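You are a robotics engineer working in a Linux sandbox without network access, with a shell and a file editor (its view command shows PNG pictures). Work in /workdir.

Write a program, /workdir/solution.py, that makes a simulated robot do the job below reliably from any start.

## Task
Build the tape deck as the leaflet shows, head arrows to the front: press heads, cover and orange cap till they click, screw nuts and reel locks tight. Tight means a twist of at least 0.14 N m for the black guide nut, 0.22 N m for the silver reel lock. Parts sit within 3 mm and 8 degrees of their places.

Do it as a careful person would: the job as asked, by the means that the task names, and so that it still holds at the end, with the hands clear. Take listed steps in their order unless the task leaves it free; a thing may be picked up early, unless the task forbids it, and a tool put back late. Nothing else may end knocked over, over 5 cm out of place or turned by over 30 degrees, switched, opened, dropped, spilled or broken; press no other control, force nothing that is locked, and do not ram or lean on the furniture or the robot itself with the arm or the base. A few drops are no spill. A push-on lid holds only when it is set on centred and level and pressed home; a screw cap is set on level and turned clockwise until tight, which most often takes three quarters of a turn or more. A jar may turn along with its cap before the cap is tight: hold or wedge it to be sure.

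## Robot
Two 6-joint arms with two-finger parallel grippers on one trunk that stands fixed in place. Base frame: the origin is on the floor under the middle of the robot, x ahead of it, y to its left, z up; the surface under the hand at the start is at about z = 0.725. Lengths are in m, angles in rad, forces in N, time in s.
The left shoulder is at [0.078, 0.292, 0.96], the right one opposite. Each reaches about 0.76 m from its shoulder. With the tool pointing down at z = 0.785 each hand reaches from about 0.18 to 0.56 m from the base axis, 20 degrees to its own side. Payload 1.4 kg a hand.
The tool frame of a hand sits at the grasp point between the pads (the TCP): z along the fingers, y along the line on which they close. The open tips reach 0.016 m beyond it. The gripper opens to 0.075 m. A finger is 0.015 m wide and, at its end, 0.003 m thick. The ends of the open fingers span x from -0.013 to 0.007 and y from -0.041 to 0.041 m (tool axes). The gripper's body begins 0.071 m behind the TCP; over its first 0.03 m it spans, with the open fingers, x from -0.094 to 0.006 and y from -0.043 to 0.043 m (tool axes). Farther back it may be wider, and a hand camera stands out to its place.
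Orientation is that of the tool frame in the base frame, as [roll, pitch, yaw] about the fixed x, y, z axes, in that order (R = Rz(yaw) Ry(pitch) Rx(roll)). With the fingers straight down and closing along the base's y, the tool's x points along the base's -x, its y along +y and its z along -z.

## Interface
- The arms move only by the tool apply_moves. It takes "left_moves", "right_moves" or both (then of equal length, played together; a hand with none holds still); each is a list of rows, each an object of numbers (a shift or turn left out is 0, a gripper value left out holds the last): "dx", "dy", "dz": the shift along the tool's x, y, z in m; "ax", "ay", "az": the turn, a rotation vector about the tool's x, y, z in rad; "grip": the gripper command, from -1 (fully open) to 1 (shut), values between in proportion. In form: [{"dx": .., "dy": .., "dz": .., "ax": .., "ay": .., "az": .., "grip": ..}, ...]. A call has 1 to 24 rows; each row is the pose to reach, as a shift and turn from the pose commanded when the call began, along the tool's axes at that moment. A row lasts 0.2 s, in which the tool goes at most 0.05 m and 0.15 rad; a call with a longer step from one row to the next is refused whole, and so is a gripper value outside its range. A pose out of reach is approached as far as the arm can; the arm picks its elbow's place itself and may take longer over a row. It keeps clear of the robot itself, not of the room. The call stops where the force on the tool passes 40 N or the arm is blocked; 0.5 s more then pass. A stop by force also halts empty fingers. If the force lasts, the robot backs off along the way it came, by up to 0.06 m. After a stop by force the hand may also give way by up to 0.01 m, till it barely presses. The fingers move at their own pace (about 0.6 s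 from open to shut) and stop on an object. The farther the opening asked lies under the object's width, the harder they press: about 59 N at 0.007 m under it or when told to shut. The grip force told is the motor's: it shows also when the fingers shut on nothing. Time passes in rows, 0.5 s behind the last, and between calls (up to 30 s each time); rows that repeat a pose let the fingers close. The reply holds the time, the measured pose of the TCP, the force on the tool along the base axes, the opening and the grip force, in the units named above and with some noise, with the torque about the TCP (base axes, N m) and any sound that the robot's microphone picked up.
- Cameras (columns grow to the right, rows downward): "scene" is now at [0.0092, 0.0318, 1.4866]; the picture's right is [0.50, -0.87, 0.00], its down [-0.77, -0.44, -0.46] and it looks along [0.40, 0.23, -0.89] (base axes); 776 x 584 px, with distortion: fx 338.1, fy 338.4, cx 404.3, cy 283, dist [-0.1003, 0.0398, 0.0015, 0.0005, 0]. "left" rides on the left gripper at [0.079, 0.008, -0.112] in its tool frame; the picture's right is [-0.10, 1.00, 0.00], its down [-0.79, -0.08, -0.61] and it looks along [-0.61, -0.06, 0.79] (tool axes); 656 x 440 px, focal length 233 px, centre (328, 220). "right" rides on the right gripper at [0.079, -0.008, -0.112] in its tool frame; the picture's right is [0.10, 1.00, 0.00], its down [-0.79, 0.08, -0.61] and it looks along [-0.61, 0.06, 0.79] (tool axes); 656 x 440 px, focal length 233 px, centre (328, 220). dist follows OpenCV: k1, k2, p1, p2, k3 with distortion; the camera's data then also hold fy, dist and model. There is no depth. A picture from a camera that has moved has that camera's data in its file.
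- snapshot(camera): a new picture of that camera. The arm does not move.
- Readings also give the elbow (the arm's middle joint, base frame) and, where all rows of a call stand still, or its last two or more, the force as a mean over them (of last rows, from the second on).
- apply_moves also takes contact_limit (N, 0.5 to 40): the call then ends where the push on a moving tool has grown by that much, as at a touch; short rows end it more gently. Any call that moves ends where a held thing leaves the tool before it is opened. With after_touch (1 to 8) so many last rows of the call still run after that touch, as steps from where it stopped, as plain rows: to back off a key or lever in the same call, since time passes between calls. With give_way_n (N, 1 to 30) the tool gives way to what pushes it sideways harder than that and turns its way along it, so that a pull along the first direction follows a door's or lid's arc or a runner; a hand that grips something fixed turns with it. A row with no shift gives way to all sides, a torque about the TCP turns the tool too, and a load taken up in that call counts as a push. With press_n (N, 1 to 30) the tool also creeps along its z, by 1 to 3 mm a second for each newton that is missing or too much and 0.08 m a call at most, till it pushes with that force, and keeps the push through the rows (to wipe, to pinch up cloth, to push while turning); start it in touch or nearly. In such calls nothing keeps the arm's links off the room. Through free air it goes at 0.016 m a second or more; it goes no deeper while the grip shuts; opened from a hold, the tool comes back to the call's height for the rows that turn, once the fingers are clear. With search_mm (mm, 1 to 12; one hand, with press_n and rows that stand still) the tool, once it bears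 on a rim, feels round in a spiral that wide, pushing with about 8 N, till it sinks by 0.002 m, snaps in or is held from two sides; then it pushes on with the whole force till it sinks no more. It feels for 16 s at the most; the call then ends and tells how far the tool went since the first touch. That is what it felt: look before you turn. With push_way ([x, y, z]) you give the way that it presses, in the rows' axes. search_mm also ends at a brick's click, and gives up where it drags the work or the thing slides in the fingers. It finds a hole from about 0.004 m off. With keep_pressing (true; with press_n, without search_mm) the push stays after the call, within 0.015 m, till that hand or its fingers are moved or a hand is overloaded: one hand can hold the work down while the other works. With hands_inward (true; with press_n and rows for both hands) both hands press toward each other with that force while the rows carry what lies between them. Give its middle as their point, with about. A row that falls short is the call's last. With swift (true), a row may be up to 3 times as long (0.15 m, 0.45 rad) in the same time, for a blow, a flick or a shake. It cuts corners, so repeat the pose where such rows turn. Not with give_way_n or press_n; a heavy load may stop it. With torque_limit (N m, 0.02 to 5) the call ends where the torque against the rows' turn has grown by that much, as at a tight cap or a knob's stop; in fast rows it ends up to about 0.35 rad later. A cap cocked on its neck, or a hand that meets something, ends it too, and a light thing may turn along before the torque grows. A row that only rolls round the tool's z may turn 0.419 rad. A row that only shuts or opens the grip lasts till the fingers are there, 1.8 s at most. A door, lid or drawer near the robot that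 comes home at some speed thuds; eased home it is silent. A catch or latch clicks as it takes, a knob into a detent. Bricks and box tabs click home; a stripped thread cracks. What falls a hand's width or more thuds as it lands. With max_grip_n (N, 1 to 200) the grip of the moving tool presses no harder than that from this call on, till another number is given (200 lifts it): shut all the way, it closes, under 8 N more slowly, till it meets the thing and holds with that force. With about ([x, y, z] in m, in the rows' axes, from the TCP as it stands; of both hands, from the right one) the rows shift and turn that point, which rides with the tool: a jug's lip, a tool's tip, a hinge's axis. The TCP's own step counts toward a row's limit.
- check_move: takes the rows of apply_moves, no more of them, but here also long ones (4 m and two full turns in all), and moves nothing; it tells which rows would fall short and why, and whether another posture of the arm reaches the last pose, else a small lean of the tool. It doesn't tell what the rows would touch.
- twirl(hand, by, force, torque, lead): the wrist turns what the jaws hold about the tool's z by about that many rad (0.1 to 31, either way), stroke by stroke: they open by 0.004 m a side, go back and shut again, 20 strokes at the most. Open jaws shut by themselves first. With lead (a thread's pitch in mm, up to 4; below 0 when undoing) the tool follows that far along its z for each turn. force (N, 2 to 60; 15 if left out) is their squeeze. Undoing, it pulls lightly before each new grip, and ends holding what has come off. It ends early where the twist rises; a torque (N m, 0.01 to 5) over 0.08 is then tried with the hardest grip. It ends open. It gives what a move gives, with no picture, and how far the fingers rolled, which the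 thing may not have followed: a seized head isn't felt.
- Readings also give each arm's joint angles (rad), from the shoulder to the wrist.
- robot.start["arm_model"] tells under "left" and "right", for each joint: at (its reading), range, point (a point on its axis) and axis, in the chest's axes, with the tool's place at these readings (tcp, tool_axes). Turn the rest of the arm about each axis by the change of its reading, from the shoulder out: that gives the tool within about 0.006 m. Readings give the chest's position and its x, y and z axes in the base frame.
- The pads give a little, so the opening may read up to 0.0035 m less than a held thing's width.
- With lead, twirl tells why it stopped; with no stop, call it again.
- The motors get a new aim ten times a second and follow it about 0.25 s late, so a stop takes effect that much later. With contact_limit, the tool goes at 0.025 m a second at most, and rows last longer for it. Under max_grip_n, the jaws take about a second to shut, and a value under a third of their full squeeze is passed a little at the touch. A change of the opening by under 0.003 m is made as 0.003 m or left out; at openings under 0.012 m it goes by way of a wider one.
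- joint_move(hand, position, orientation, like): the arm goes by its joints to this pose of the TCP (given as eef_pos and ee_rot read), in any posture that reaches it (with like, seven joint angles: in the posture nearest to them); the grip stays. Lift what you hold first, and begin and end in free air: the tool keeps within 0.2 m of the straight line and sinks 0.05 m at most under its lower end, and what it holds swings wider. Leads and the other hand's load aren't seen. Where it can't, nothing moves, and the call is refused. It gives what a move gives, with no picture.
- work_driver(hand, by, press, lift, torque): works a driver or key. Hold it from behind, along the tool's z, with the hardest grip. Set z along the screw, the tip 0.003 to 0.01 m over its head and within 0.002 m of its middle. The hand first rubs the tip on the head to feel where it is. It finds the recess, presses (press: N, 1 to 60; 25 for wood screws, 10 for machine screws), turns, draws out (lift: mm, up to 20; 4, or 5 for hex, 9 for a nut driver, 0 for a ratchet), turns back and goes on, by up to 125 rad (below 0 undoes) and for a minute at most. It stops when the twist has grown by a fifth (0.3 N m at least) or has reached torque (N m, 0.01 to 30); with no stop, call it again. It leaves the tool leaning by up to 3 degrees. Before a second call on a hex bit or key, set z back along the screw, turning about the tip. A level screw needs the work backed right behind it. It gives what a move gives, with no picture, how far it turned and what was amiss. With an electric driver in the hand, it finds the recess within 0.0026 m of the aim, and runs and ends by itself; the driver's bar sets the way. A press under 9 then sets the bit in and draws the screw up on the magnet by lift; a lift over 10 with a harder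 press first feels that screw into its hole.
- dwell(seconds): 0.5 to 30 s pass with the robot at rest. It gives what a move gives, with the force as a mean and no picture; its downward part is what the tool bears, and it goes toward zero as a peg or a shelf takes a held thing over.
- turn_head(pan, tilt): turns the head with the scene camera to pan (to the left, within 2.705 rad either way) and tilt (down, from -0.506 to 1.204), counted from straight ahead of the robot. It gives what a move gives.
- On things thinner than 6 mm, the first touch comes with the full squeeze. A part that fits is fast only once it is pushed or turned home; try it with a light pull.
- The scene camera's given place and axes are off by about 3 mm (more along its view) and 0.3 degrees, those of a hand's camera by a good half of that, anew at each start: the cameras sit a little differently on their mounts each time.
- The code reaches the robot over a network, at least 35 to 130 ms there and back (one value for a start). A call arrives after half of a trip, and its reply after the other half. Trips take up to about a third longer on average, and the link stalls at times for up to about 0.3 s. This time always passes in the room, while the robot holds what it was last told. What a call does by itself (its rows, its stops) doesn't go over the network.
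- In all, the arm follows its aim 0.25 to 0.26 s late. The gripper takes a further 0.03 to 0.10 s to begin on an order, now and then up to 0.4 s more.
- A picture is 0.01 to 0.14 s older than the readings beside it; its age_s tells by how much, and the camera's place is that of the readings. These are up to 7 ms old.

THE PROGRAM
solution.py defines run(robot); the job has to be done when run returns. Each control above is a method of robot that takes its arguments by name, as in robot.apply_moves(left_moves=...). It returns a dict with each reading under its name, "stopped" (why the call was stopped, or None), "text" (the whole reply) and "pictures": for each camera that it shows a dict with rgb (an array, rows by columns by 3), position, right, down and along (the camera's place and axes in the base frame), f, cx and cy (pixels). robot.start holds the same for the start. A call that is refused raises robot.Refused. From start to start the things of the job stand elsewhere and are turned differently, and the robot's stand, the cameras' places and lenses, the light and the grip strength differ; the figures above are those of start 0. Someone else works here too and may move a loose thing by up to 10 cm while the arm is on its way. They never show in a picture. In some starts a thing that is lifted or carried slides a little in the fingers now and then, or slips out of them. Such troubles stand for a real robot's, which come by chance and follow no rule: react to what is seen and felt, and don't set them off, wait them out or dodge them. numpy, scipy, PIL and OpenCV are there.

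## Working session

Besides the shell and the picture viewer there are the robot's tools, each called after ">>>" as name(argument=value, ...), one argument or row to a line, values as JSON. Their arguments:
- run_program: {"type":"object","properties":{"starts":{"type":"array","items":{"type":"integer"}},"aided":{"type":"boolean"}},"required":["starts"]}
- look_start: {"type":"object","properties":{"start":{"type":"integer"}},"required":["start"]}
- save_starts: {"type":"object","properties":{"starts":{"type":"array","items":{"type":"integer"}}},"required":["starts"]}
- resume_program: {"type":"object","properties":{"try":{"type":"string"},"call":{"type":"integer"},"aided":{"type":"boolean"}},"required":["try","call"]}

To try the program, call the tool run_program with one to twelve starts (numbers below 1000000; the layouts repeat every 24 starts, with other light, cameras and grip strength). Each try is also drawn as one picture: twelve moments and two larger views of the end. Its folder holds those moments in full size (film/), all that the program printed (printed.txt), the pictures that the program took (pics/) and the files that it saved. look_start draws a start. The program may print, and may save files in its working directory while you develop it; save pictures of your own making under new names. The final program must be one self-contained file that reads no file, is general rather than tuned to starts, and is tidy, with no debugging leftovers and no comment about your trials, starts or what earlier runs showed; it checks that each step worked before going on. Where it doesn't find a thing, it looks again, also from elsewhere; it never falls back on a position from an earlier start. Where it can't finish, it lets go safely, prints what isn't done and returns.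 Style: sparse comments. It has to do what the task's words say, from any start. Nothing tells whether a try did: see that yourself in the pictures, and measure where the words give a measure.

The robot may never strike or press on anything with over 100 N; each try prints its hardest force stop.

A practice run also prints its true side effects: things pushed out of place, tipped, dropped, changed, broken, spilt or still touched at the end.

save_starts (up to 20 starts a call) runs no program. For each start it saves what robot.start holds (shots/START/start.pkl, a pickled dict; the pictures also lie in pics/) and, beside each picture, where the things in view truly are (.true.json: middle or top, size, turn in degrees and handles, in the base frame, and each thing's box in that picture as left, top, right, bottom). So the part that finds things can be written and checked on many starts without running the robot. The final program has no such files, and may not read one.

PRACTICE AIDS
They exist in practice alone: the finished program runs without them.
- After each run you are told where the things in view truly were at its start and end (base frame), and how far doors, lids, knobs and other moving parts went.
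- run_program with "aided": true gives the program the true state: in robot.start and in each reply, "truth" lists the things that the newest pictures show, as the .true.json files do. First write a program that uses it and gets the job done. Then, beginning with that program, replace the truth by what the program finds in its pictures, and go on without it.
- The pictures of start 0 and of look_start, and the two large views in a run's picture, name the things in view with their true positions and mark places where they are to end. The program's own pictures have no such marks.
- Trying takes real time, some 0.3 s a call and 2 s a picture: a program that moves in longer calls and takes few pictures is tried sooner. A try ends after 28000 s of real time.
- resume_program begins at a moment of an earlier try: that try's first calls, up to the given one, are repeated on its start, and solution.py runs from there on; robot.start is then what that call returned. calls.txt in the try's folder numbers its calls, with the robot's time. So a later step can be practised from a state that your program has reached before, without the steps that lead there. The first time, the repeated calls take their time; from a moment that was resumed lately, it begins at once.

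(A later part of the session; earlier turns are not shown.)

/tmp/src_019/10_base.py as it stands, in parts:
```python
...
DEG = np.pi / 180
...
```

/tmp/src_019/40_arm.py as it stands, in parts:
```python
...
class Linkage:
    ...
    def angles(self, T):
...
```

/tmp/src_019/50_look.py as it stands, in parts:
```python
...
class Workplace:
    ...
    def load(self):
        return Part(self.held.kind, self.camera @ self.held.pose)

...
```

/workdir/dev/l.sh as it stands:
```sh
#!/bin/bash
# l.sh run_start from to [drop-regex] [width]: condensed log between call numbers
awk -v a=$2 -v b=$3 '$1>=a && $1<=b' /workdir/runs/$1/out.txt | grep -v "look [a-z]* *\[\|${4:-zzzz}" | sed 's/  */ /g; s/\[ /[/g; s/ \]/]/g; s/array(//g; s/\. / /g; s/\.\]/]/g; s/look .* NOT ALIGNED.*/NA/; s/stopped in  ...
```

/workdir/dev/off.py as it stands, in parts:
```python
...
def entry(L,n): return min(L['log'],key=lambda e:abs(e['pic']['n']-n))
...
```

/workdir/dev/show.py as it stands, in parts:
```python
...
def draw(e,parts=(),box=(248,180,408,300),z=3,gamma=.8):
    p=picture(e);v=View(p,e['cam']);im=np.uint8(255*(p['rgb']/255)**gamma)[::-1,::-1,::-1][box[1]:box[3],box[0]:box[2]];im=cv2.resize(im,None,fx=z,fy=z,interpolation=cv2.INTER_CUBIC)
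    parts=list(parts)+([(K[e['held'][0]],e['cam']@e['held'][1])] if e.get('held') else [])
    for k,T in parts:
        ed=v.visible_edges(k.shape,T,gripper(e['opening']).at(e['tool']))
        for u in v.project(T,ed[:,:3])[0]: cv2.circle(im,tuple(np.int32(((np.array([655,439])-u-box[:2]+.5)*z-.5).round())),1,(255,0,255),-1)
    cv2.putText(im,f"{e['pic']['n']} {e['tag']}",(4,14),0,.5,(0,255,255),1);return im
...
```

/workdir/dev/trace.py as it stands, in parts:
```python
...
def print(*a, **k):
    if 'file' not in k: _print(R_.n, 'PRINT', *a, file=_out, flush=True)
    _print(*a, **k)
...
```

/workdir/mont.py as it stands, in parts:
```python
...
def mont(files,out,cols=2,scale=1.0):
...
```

View /workdir/v/a.png

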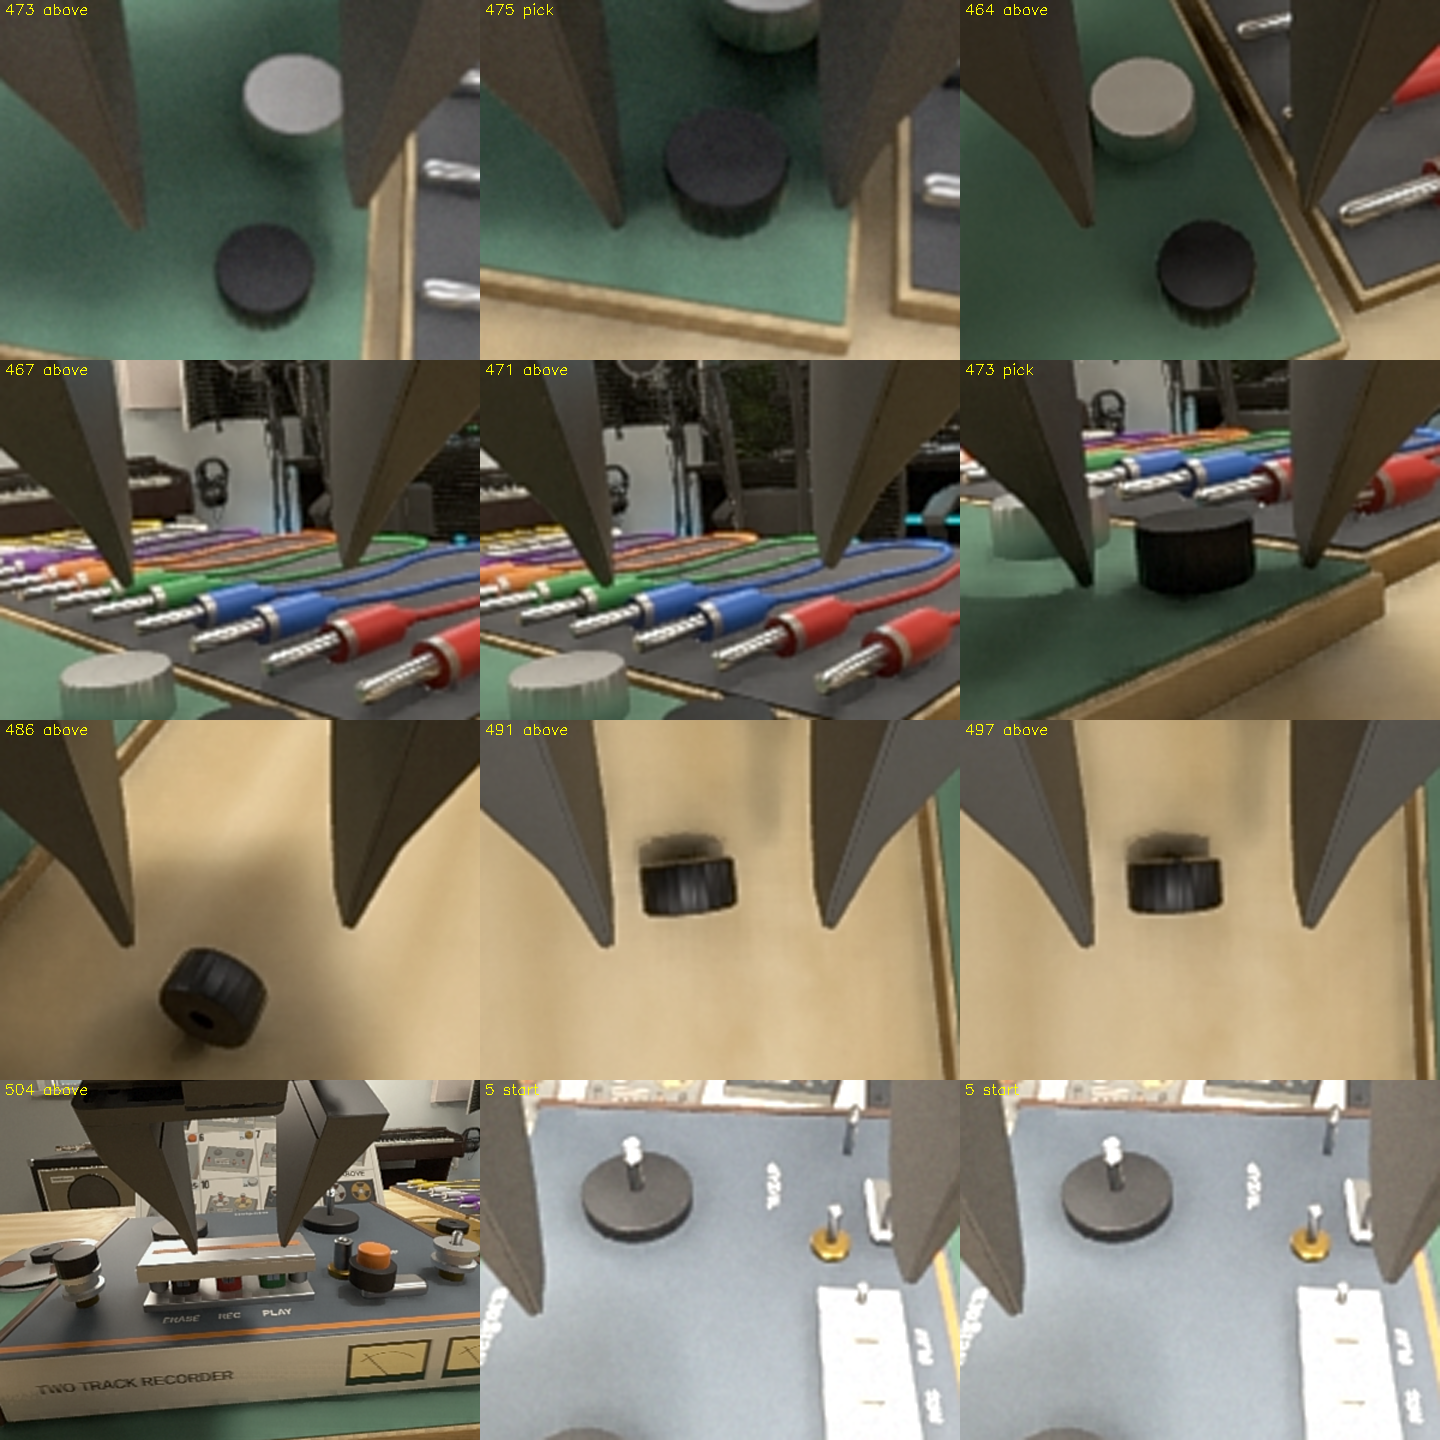

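```bash
cd /workdir && python - <<'E'
import sys;sys.path.insert(0,'/workdir/dev')
from off import *
ims=[]
for run,ns in(('019_start0',(215,217,225,237,293,301)),('019_start22',(197,199,209,283,293,318))):
    L=load(run)
    for n in ns: ims.append(draw(entry(L,n),box=(288,205,368,275),z=5,gamma=1))
mont(ims,'/workdir/v/a.png',3)
E
dev/l.sh 019_start0 215 238 "stroke" | grep load; dev/l.sh 019_start22 197 210 "stroke" | grep load
```

```text
217 load 0.17 ch [-0.1 0.2 -0] tilt 0
219 load 0.38 ch [-0 0.2 -0.1] tilt 1 off [-1.9 0.4 36.1]
221 load 0.33 ch [0 -0 0] tilt 1 off [-2.8 1.6 11]
223 load 0.4 ch [-0 0 -0] tilt 1 off [1.2 -0.2 13.8]
225 load 0.39 ch [0.1 -0 0] tilt 1 off [0.4 0.1 13.3]
231 load 0.36 ch [1.2 -0.4 0] tilt 1 off [1.8 -0.7 15]
233 load 0.37 ch [0 -0 -0] tilt 1 off [1.1 -0.4 15.8]
235 load 0.33 ch [-0 0 0] tilt 1 off [0.7 0.7 14.4]
237 load 0.36 ch [-0 -0 0] tilt 1 off [0.3 0 12.9]
199x 199 load 0.21 ch [0.5 0.4 4.5] tilt 0
201 load 0.47 ch [-0.1 -0.1 -0.1] tilt 3 off [-5.5 1.1 26.1]
203 load 0.35 ch [-0 -0.1 -0] tilt 1 off [-1.2 2.3 12.1]
205 load 0.4 ch [-0 -0 -0] tilt 1 off [-1 -0.4 12.2]
207 load 0.43 ch [0 0 0] tilt 1 off [-0.4 -1 12.8]
209 load 0.36 ch [-0 -0.1 -0.1] tilt 1 off [0.1 -0.2 15.8]
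```

View /workdir/v/a.png

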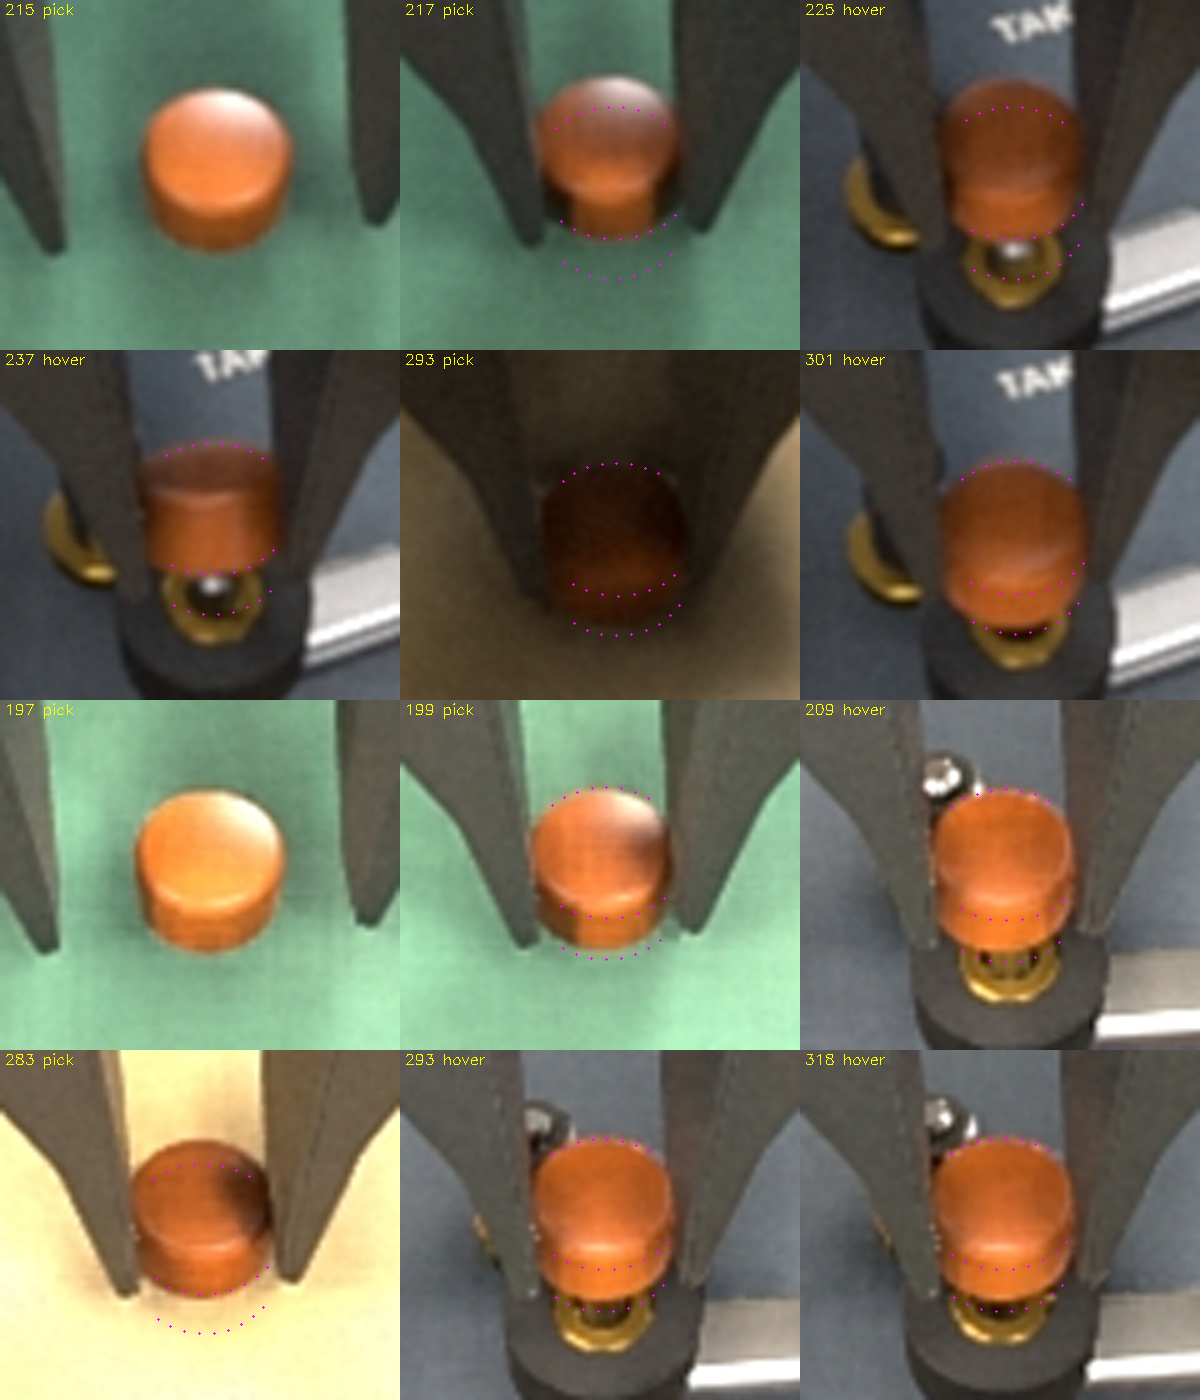

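```bash
cd /workdir && s(){ dev/l.sh $1 0 9999 "$3" $4 | sed -n "/== $2 /,/== $(($2+1)) /p"; }; s 019_start11 3 "stroke\|feel\|between" 130 | head -48; s 019_start22 12 "feel\|between\|load" 130 | head -22;  s 019_start3 11 "feel\|between\|load" 130 | tail -22
```

```text
99 == 3 head cover clock 197.5 cpu 20
102x 102 inspect 0.88 moved [-1.3 -1.8 -2.7] tilt 0 
102 plan True [501 44 750] pitch 5 take 35 50 [-33 68 -45 -30 -5 -59] place 27 56 [-1 37 1 -47 0 -1]
104x 106x 108x 110x 112x 112 load 0.79 ch [-1.3 0.7 0.1] tilt 1
112 picked 37.4 tips 16.62
114 load 0.86 ch [0.1 -0.1 -0.1] tilt 1 off [-1.7 -2.2 47.4]
116 load 0.87 ch [0 -0 -0] tilt 1 off [-2.2 1.6 12.6]
118 load 0.86 ch [0 -0 0] tilt 1 off [3.6 2.5 21.2]
120 load 0.88 ch [-0 0 -0] tilt 1 off [-1 -0.1 11.4]
122 load 0.88 ch [0 -0 0] tilt 1 off [-1.6 0.6 12.3]
124 load 0.87 ch [0 0 -0] tilt 1 off [-1.5 -0.6 12.2]
126 load 0.86 ch [0 -0 0] tilt 1 off [3.6 0.2 21.2]
127 PECK 6 [0 0] depth -8.66 off [6 -0] F [-0.2 -0.2 3.2] tilt 1
129 load 0.83 ch [0.5 0 -0.3] tilt 3 off [1.7 -0.8 13.9]
131 load 0.83 ch [0 0 0.1] tilt 1 off [-0.3 -0.5 13.5]
133 load 0.81 ch [-0 -0 -0] tilt 0 off [-0.6 -0.5 13.9]
135 load 0.84 ch [-0.2 0 -0.2] tilt 1 off [-0.8 0.5 13.2]
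137 load 0.81 ch [0.2 0 0.3] tilt 0 off [-0.5 0 13.9]
139 load 0.82 ch [-0 -0 -0] tilt 1 off [-0.2 -0 13.6]
140 PECK 6 [0 0] depth -4.38 off [-0.2 0.1] F [0.9 0.2 6.8] tilt 1
142 load 0.84 ch [2 -0.3 0.1] tilt 1 off [1.5 -1.1 14.1]
144 load 0.83 ch [-0.1 0 0] tilt 1 off [1.5 -0.7 15.5]
146 load 0.83 ch [0 0 0] tilt 1 off [1.9 -0.1 14.9]
148 load 0.83 ch [0 -0 0] tilt 1 off [1.5 0.4 13.6]
149 PECK 4 [1.2 -0] depth 0.07 off [2 0] F [1.9 0.5 3.7] tilt 1
151 CLICK False 2 '' [0.8 -0.1 7.6]
153 load 0.82 ch [0.3 0 0.1] tilt 2 off [-0.4 0.4 16]
155 load 0.87 ch [-0.1 0 0] tilt 0 off [0.3 0.4 17.7]
157 load 0.83 ch [-0 -0 -0] tilt 0 off [-0.1 0.9 17.7]
159 load 0.83 ch [0 0 0] tilt 1 off [0.8 1.6 17.4]
161 load 0.83 ch [-0 -0 -0] tilt 0 off [-0.4 0.9 17.7]
163 load 0.85 ch [0 0 0] tilt 0 off [-0 0.8 17.5]
164 PECK 6 [-1.2 0] depth -8.66 off [1 0.4] F [1.3 0.4 10.3] tilt 0
166 load 0.85 ch [0.1 -0 0] tilt 0 off [1.4 -0.1 10.9]
168 load 0.87 ch [-0.1 -0 -0] tilt 0 off [1.3 1 12]
170 load 0.84 ch [-0.1 0 0] tilt 1 off [-0.5 2.2 18]
172 load 0.86 ch [0 -0 -0] tilt 0 off [1 1.1 17.5]
174 load 0.84 ch [0 0 0] tilt 0 off [1.3 1.3 17.8]
176 load 0.84 ch [-0.2 -0 -0] tilt 1 off [0.7 1.8 17.7]
177 PECK 6 [0 1.2] depth -8.08 off [1.7 1.3] F [1.2 0.5 10.3] tilt 1
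179 load 0.86 ch [0.1 0 -0] tilt 1 off [1.1 1 16.7]
181 load 0.85 ch [-0 0 0] tilt 0 off [0.3 0.6 17.4]
183 load 0.86 ch [0.1 0 0] tilt 1 off [-0.7 -0.8 17.7]
185 load 0.86 ch [0.1 -0 0] tilt 1 off [-1.2 -0.7 17.8]
187 load 0.86 ch [0.1 0 0] tilt 1 off [1.2 -3.4 9.1]
189 load 0.89 ch [-0.1 -0 -0] tilt 1 off [1 -3.6 9.3]
190 PECK 6 [-0 -1.2] depth -0.21 off [1.6 -3.8] F [1.4 0.6 7.2] tilt 1
193 CLICK False 3 '' [-0.5 -1.8 6.9]
583 == 12 black guide nut clock 1238.7 cpu 152
585x 585 inspect 0.79 moved [-0.5 -5.8 5.6] t-e [3.9 -0.9 -5.6] tilt 0/48 
585 plan False [374 635 749] pitch 25 take 21 43 [49 40 15 -85 -2 -5] place 22 43 [57 52 1 -39 -1 1]
587x 589x 591x 593x 595x 595 picked 24.5 tips 4.25
595 SETDOWN
598x 602x 602 inspect 0.94 moved [-3.2 -4.8 -1.8] t-e [1.6 -3.2 1.6] tilt 0/0 
604x 604 inspect 0.64 moved [1.3 2.9 -0.3] t-e [0.4 -6.1 1.9] tilt 0/0 
604 plan True [242 546 731] pitch 25 take 25 43 [54 20 56 -104 8 18] place 42 43 [-5 56 -34 -51 -1 -3]
606x 608x 610x 610 picked 24.7 tips 4.61
617 PECK 2 [0 0] depth 4.09 off [1.8 -0.7] F [0.7 0.6 0.1] t-e [-2.7 0.6 0.7] tilt 1/1
618 THREAD True turned 48 [7.4 -1.7 6.7] [(0.8522, -8.4)]
620 stroke M 0.06 F [-9.2 -0.3 -8.4] from -55 to 65 pads [5.4 -2.8 13.1] 24.8
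623 stroke M 0.15 F [-1.7 -1.8 0] from -74 to 65 pads [6.2 -2.7 14.1] 25.5
626 stroke M 0.12 F [-5.5 -0.9 0] from -74 to 65 pads [5.7 -3.3 12.8] 25.3
629 stroke M 0.12 F [-13.8 -1.6 1.1] from -74 to 65 pads [5.9 -2.7 13.3] 24.8
632 stroke M 0.01 F [0.6 0.1 1] from -74 to 65 pads [8.2 -2.3 17] 25.3
635 stroke M 0.15 F [-1.4 -1.5 -0.3] from -74 to 65 pads [6 -2.1 12.7] 25.3
638 stroke M 0.12 F [-11.2 -1.5 0.1] from -74 to 65 pads [5.6 -2.6 11.6] 24.8
641 stroke M 0.09 F [-11.9 -1.7 -0.1] from -74 to 65 pads [6.5 -2.3 12] 25.3
644 stroke M 0.13 F [-10.4 -1.7 0.6] from -74 to 65 pads [6.8 -2.3 13.4] 25.2
647 stroke M 0.12 F [-9.8 -1.3 1.4] from -74 to 65 pads [6.3 -2.5 13.1] 24.7
650 stroke M 0.12 F [0 -0.4 1.2] from -74 to 65 pads [6.6 -2.6 16.4] 25.2
593 stroke M 0.1 F [-1.6 -0.1 -12.5] from -105 to 105 pads [0.2 -0.6 8.6] 24.8
598 stroke M 0.08 F [-1.8 0.5 0.1] from -84 to 105 pads [0.6 -0.6 9.7] 24.8
603 stroke M 0.08 F [-4.3 0.5 1.4] from -85 to 105 pads [0.1 0.6 9.9] 25.2
608 stroke M 0.08 F [3.3 1.3 3.3] from -84 to 105 pads [0.1 -0.4 10.5] 24.8
613 stroke M 0.09 F [-2.3 -0.8 0.3] from -85 to 105 pads [0.2 0.1 9.7] 24.8
618 stroke M 0.07 F [4.6 1.3 1.9] from -84 to 105 pads [0.2 -0.5 9.3] 25.2
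623 stroke M 0.06 F [-2.6 -0.6 0.4] from -84 to 105 pads [-0 0.6 9.8] 24.8
628 stroke M 0.06 F [4.8 -0.2 1.7] from -85 to 105 pads [0.1 -0.2 10.1] 24.8
633 stroke M 0.06 F [-5.1 -1.4 1.4] from -84 to 105 pads [0.4 -0.5 10.2] 25.2
638 stroke M 0.08 F [7.3 0.9 1.5] from -84 to 105 pads [0.4 -0.6 10.8] 25.2
643 stroke M 0.1 F [5.6 2.8 0.1] from -84 to 105 pads [0.1 -0.4 11] 24.8
644 !! apply the torque grew by the amount asked; the commanded pose is 
648 stroke M -0.08 F [-2.7 -1.4 -0.2] from -36 to 105 pads [0.3 -1 8.4] 25.2
656 TIGHTEN False 26.96 [0.2, 0.19, 0.28, 0.24, 0.25, 0.32, 0.21, 0.19] 51.7
656 PRINT black guide nut: a pose is out of reach
656 RESUME
659 SITS 0.58 [0 -0.1 0] 0 truth ([0 , -0 , 0.5]), 0, 0)
661 stroke M -0.01 F [2.4 -0.2 0.7] from 30 to 105 pads [0.3 -0.6 8.7] 24.8
662 !! apply the torque grew by the amount asked; the commanded pose is 
666 stroke M -0.12 F [3.3 1.8 0.3] from 103 to 105 pads [0 -0.4 9] 24.8
668 TIGHTEN True 0.7 [0.09, 0.41] 53.8
669 == 12 black guide nut clock 1661.4 cpu 331
```

```bash
cd /workdir && python - <<'E'
import sys;sys.path.insert(0,'/workdir/dev')
from off import *
L=load('019_start11');lk=Linkage('left');last=None
for e in L['log']:
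    n=e['pic']['n']
    if 114<=n<=189:
        qa=lk.angles(e['aim']);print(n,'aim',(qa/DEG).round(1),'lag',((qa-e['q'])/DEG).round(2))
ims=[draw(entry(L,n),box=(228,150,428,400),z=2.4) for n in (126,161,163)]
mont(ims,'/workdir/v/a.png',3)
E
```

```text
114 aim [ -0.8  32.8  -4.9 -36.4  -0.3  -1.7] lag [ 0.12 -0.34 -0.49  0.36  0.31  0.38]
116 aim [ -0.9  35.7   0.5 -44.2  -0.6  -1.8] lag [-0.1   0.36  0.02 -0.11 -0.22 -0.19]
118 aim [ -1.   35.6   0.  -44.1  -0.7  -1.9] lag [-0.21  0.78  0.91 -0.8  -0.78 -0.32]
120 aim [ -1.1  35.7   0.5 -44.5  -1.   -1.9] lag [-0.18  0.4  -0.15  0.24 -0.45 -0.12]
122 aim [ -1.1  35.7   0.4 -44.3  -1.   -1.9] lag [-0.27  0.5  -0.39  0.32 -0.48 -0.14]
124 aim [ -1.1  35.6   0.2 -44.1  -1.   -1.9] lag [-0.17  0.12 -0.04 -0.07 -0.28 -0.07]
126 aim [ -1.1  35.6   0.1 -44.   -0.9  -1.9] lag [-0.19  0.93  0.66 -0.5  -0.47 -0.1 ]
129 aim [ -1.1  35.8   0.2 -44.1  -1.   -1.8] lag [-0.18  0.51  0.14  0.33 -0.29 -0.1 ]
131 aim [ -1.1  32.6   5.2 -48.9  -0.9  -1.7] lag [-0.1   0.22  0.31 -0.07 -0.39 -0.36]
133 aim [ -1.1  32.6   5.  -48.8  -0.9  -1.7] lag [-0.29  0.7  -0.4   0.53 -0.15 -0.02]
135 aim [ -1.1  32.6   4.9 -48.7  -0.8  -1.6] lag [-0.25  0.53 -0.36  0.56 -0.28 -0.2 ]
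137 aim [ -1.1  32.2   5.4 -49.1  -0.8  -1.7] lag [-0.23  0.4  -0.29  0.39 -0.29 -0.34]
139 aim [ -1.2  32.6   4.7 -48.4  -0.8  -1.8] lag [-0.29  0.08  0.17  0.07 -0.12 -0.03]
142 aim [ -1.2  32.3   4.  -47.6  -0.7  -1.7] lag [-0.11  0.31 -0.25  0.12 -0.29 -0.15]
144 aim [ -1.   32.2   4.  -47.3  -0.9  -1.8] lag [-0.18  0.23  0.18 -0.09 -0.19 -0.41]
146 aim [ -1.   32.2   4.2 -47.4  -0.9  -1.9] lag [-0.14  0.14  0.22 -0.   -0.32 -0.43]
148 aim [ -1.   32.1   4.2 -47.5  -0.9  -2. ] lag [-0.16  0.12 -0.1   0.37 -0.38 -0.1 ]
153 aim [ -1.   31.7   4.9 -47.6  -0.9  -1.9] lag [-0.21  0.43 -0.14  0.18 -0.22 -0.24]
155 aim [ -1.   34.2   1.  -43.7  -0.9  -2. ] lag [-0.23  0.38  0.46 -0.25 -0.34 -0.35]
157 aim [ -1.1  34.3   1.1 -43.8  -1.   -2.1] lag [-0.31  0.79  0.08  0.04 -0.38 -0.41]
159 aim [ -1.1  34.3   1.3 -43.9  -1.   -2.1] lag [-0.33  0.68  0.37 -0.1  -0.58 -0.02]
161 aim [ -1.1  34.5   1.2 -43.8  -1.1  -2. ] lag [-0.33  0.99  0.16 -0.05 -0.5  -0.1 ]
163 aim [ -1.1  34.5   1.3 -44.   -1.1  -2. ] lag [-0.29  1.    0.33 -0.16 -0.59 -0.14]
166 aim [ -1.   34.9   0.9 -43.8  -1.2  -2.1] lag [-0.25  0.24  0.11  0.59 -0.28 -0.29]
168 aim [ -1.   35.    0.5 -43.2  -1.1  -2.2] lag [-0.21  0.34 -0.05  0.87 -0.49 -0.  ]
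170 aim [ -0.9  34.8   0.6 -43.1  -1.1  -2.1] lag [-0.34  0.74  0.45 -0.27 -0.51  0.02]
172 aim [ -1.   34.8   0.9 -43.5  -1.1  -2.1] lag [-0.37  0.74  0.58 -0.22 -0.32 -0.39]
174 aim [ -1.   34.9   0.9 -43.5  -1.1  -2.2] lag [-0.38  0.8   0.81 -0.41 -0.37 -0.17]
176 aim [ -1.   35.    0.9 -43.5  -1.1  -2.2] lag [-0.37  0.94  0.79 -0.45 -0.53 -0.33]
179 aim [ -1.4  34.7   1.5 -44.2  -1.1  -1.8] lag [-0.59  1.11  0.49 -0.13 -0.53 -0.06]
181 aim [ -1.5  35.6   0.3 -43.   -1.1  -1.8] lag [-0.69  1.27  0.54 -0.32 -0.5  -0.07]
183 aim [ -1.6  35.7   0.3 -43.1  -1.1  -1.8] lag [-0.45  1.33  0.71 -0.81 -0.74 -0.34]
185 aim [ -1.6  35.9   0.2 -43.1  -1.2  -1.9] lag [-0.41  1.59  0.52 -0.88 -0.87 -0.19]
187 aim [ -1.5  36.2   0.  -43.   -1.3  -1.8] lag [-0.32  0.25  0.69 -0.01 -0.36 -0.07]
189 aim [ -1.4  36.1  -0.2 -42.5  -1.3  -1.8] lag [-0.15  0.32  0.27  0.63 -0.38 -0.18]
```

View /workdir/v/a.png

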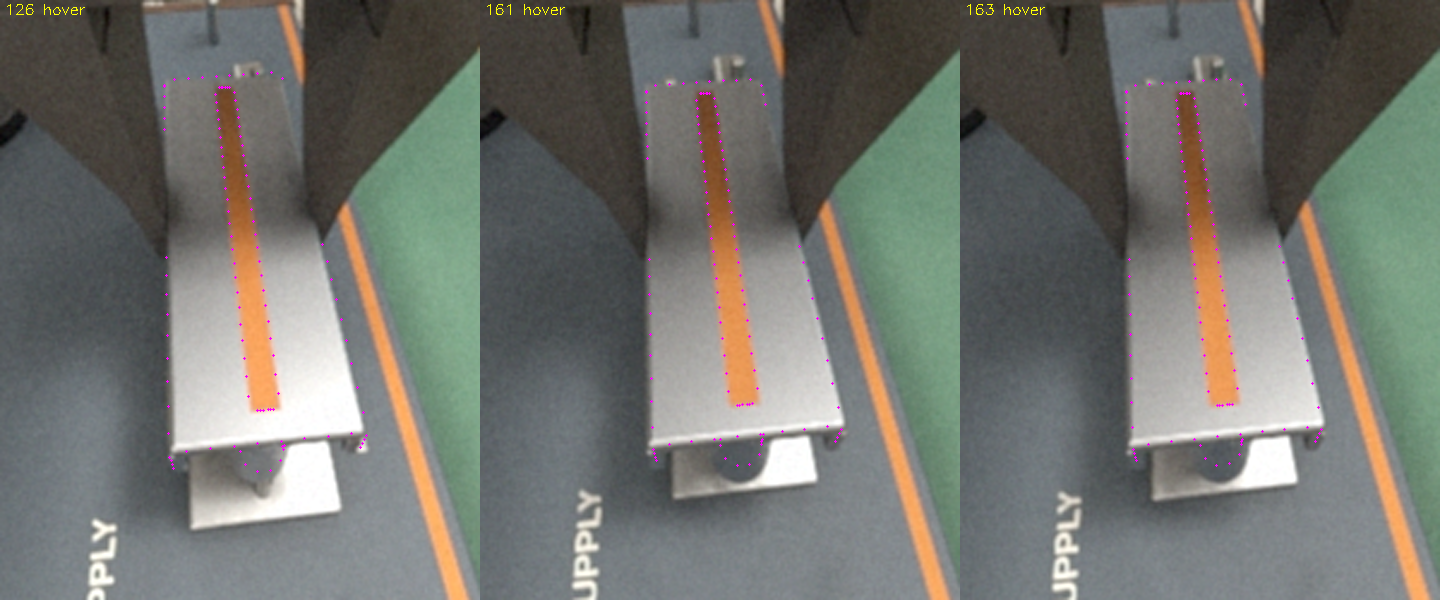

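```bash
cd /workdir && for n in 0 2 3 5 6 22 23; do echo "start $n"; dev/l.sh 019_start$n 0 9999 "stroke\|feel\|between\|inspect\|plan\|SITS\|heard" 100 | sed -n "/== 3 /,/== 4 /p" | grep "load.*off\|PECK\|CLICK" | sed 's/.*load.*off/ /; s/^[0-9x ]*PECK/\n  PECK/; s/^[0-9x ]*CLICK/CLICK/; s/ F .*//' | tr -d '\n' | sed 's/  PECK/\n  PECK/g'; echo; done
```

```text
start 0
  [-0.8 1.4 48.7]  [2.5 5.4 22.4]  [1.2 4.6 22.3]  [1.4 4 20.7]  [1.4 3.4 21]  [-0.8 -1.2 13.5]  [-0.2 -1.9 13.4]
  PECK 6 [0 0] depth -5.23 off [0.3 -3.1]  [-0.9 -2.6 8.2]  [-3.6 -2.4 9]  [-1.8 -2.7 9.1]  [-1.5 -2.6 8.9]  [-2.5 -2.9 8.7]  [-1.1 -2.8 9.1]
  PECK 6 [0 0] depth -0.41 off [-0 -3.8]CLICK False 2 '' [-0.7 -2.3 8.2]  [-2.6 -2.4 9.9]  [-1.7 -2.9 9.8]  [-0.7 -1.6 12.5]  [-1.1 -1.2 13.4]  [0.4 -1.9 14.6]
  PECK 5 [-0 -1.2] depth 0.66 off [1.2 -3.4]CLICK False 3 '' [0.7 -1.7 7.4]  [-0.2 1 14.4]  [-0.2 0.5 15.4]  [-0.1 0.6 15.1]  [0.5 1.1 14.8]
  PECK 4 [0 1.2] depth 2.34 off [0.9 0.1]CLICK True 2 'snap' [-0.3 0.5 -3.6]
start 2
  [-0.7 0.3 49]  [2.3 3.8 21.5]  [2 2.5 21.5]  [0.8 2.3 21.4]  [1.1 1.8 21]  [1.5 1 20.2]  [0.2 -0.8 2]
  PECK 6 [0 0] depth 7.11 off [2.3 -1]CLICK True 1 'snap' [1.5 0.6 -0.5]
start 3
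  [-0.4 -0.1 48.8]  [3.4 3.9 21.8]  [3.6 3.4 21.4]  [3.4 2.6 20.9]  [3.7 2.1 20.4]  [0.2 0.1 2.9]  [0.2 0.1 5.4]
  PECK 6 [0 0] depth 6.24 off [0.3 0.6]CLICK True 1 'snap' [-0.2 0.7 0.8]
start 5
  [-2.6 0.8 49.2]  [2.5 4.6 21.9]  [2.6 4.1 21.9]  [2.6 3.3 21.8]  [2.8 2.3 21.3]  [3.1 1.2 21]  [0.4 -0.5 2.3]
  PECK 6 [0 0] depth 6.15 off [2.5 -0.6]CLICK True 1 'snap' [1 0.4 -0.2]
start 6
  [1.6 -1 49.4]  [3.7 2.8 21.5]  [3.8 2.5 21.5]  [-4.1 -1.4 12.3]  [-0.5 -1 5.7]  [-0.5 -1.3 10.3]  [-3.2 -0.8 12.2]
  PECK 6 [0 0] depth -3.55 off [-2.4 0.2]  [-5.1 -4.8 9]  [-3.3 -1.4 10.9]  [-2.4 -1.6 12.8]  [-3.3 -1.2 13]  [2.1 1.9 18]  [1.4 1.7 17.8]
  PECK 6 [0 0] depth -9.4 off [1.7 2.6]  [0.1 2.3 18.1]  [-1.7 -2.2 9.4]  [-0.5 -3 12.5]  [-1.6 -3 13.4]  [0.7 -1.7 13.8]  [-0.1 -1.2 12]
  PECK 6 [-0 -1.2] depth 8.09 off [-0.6 0.1]CLICK True 1 'snap' [-1.5 0.6 -3.4]
start 22
  [-1.8 -2.8 47.6]  [-1.6 1.6 12.8]  [-0.8 -0.3 12.8]  [0.5 -0.3 15.9]
  PECK 3 [0 0] depth 6.41 off [0.2 -0.4]CLICK True 1 'snap' [0.3 1.2 0.3]
start 23
  [-5.9 -3.6 45]  [-0.9 1 12.7]  [-1.1 0.6 14.2]  [-0.9 1.3 15]  [-0.8 2 16]  [-0.9 0.6 12.7]  [-0.8 -0.5 13.8]
  PECK 6 [0 0] depth 3.04 off [1.1 -0.9]CLICK True 2 'snap' [2.1 -0.9 1.9]
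```

```bash
cd /workdir && dev/l.sh 019_start22 610 700 "feel\|between" 130 | cut -c1-110 | awk 'NR<6 || NR>17' | head -24; dev/l.sh 019_start2 611 735 "feel\|between\|stroke\|load" 130 | head -24
```

```text
610x 610 load 0.65 ch [-0 0.3 -0.2] t-e [0.9 -6.2 2.9] tilt 0/1
610 picked 24.7 tips 4.61
612 load 0.52 ch [0.1 -0 -0.1] t-e [-2.8 -0 1.1] tilt 1/1 off [0 2.3 36.5]
614 load 0.56 ch [0 0 0.1] t-e [-2.5 1.1 1.1] tilt 2/1 off [-0.6 0.2 12.4]
616 load 0.58 ch [-0 -0 0] t-e [-2.7 0.6 0.7] tilt 1/1 off [-0.4 -0.3 13.8]
650 stroke M 0.12 F [0 -0.4 1.2] from -74 to 65 pads [6.6 -2.6 16.4] 25.2
653 stroke M 0.14 F [-9.9 -1.6 0.3] from -74 to 65 pads [8.2 -2.7 16.5] 25.2
656 stroke M 0.12 F [-11.9 -2.3 2] from -74 to 65 pads [6.6 -2.1 11.2] 24.8
659 stroke M 0.15 F [-10.9 -1.7 0.2] from -74 to 65 pads [5.8 -3.2 15] 24.8
662 stroke M 0.11 F [-1 -0.7 -0.3] from -74 to 65 pads [6.3 -3.3 14.6] 25.2
665 stroke M 0.09 F [-9.9 -2.1 0.4] from -74 to 65 pads [5.6 -2.9 12.8] 24.7
668 stroke M 0.17 F [-13.3 -0.7 2.5] from -74 to 65 pads [7 -3 12] 25.2
669 !! apply the torque grew by the amount asked; the commanded pose is 
670 !! apply {'left hand out of reach, approached as far as the arm can': "row 1 (row 1: the arm can't take th
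672 stroke M -0.3 F [-2.2 1.7 1.2] from 40 to 64 pads [-8.4 -17.5 -5] 0.0
672 PRINT black guide nut: it has come off its thread
672 RESUME
677 SITS 0.56 [0 0.1 0.7] 0 truth ([-0.3, 0.3, 0.5]), 30, 0)
679 stroke M 0.05 F [1.9 -1 0.1] from 0 to 66 pads [7.1 -0.2 14.5] 24.7
680 !! apply the torque grew by the amount asked; the commanded pose is 
684 stroke M -0.09 F [-11.6 5 -0.2] from 64 to 65 pads [6.1 -2.7 11.7] 24.5
688 TIGHTEN True 8.12 [0.25, 0.32, 0.28, 0.45] 55.1
689 == 13 full silver reel clock 1554.2 cpu 156
691x 691 inspect None at [602 593 748] was 0.70 
611x 611 SITS 0.61 [-0.8 -0 1.1] 0 truth ([-1., 0., 0]), -81, 0)
611 == 15 silver reel lock clock 1215.4 cpu 87
613 inspect 0.32 moved [-0.8 -1 0] t-e [-0.8 0.9 -1.2] tilt 0/0 
613 plan True [457 588 744] pitch 0 take 25 49 [31 65 -34 -30 2 -76] place 48 49 [1 55 -35 -19 1 -106]
621 picked 29.7 tips 3.31
630 PECK 3 [0 0] depth 3.05 off [0.3 -1.1] F [5.4 0.5 2.5] t-e [1.2 1.4 1.1] tilt 2/1
632 THREAD False turned 0 [-1.8 -0.8 21.1] [(0.8625, -2.0), (0.8626, -1.6)]
641 PECK 4 [0 0] depth -0.92 off [1.2 -0.1] F [4.9 -0.3 4.7] t-e [0.7 0.4 -2.7] tilt 1/1
643 THREAD False turned 0 [-1.2 0.5 22.6] [(0.8611, -1.8), (0.8611, -2.1)]
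648 PECK 2 [-0.3 -1.2] depth 0.97 off [0.6 -0.3] F [1.3 -0.2 4.2] t-e [1.1 -0.9 -1.5] tilt 1/1
650 THREAD False turned 0 [-1.1 1.1 23.2] [(0.8632, -1.3), (0.8628, -2.2)]
659 PECK 4 [0.3 1.2] depth -0.12 off [0.9 0.6] F [-2.3 -0.8 3.4] t-e [0.2 -0.6 -2.9] tilt 1/1
661 THREAD False turned 0 [-2.2 0.6 22] [(0.8601, -1.7), (0.8601, -1.4)]
672 PECK 5 [1.2 -0.3] depth -0.27 off [1.1 0.2] F [2.4 0.2 3.7] t-e [0.7 -1.2 -2.3] tilt 1/1
674 THREAD False turned 0 [0.2 1.5 21.1] [(0.8595, -0.6), (0.8596, -1.5)]
681 PECK 3 [-1.2 0.3] depth 0.18 off [0.8 -0.2] F [4.9 0.4 3.9] t-e [0.2 -1 -2.4] tilt 1/1
683 THREAD False turned 0 [-1.9 0.8 23.9] [(0.8634, 1.0), (0.8627, -0.5)]
684 PRINT silver reel lock: it does not go on
684 RESUME
684 SETDOWN
687x 691x 691 SITS 0.14 [-0 -0.1 2.1] 0 truth ([-103.5, -404.9, -81.2]), 0, 0)
693x 693 inspect 0.36 moved [2.8 -1.9 0.6] t-e [-1.6 4.1 1.8] tilt 0/0 
693 plan True [454 -60 744] pitch 15 take 22 49 [-43 68 -42 -41 1 -3] place 34 49 [5 53 -31 -36 -0 -6]
695x 697x 699x 701x 701 picked 29.7 tips 3.7
```

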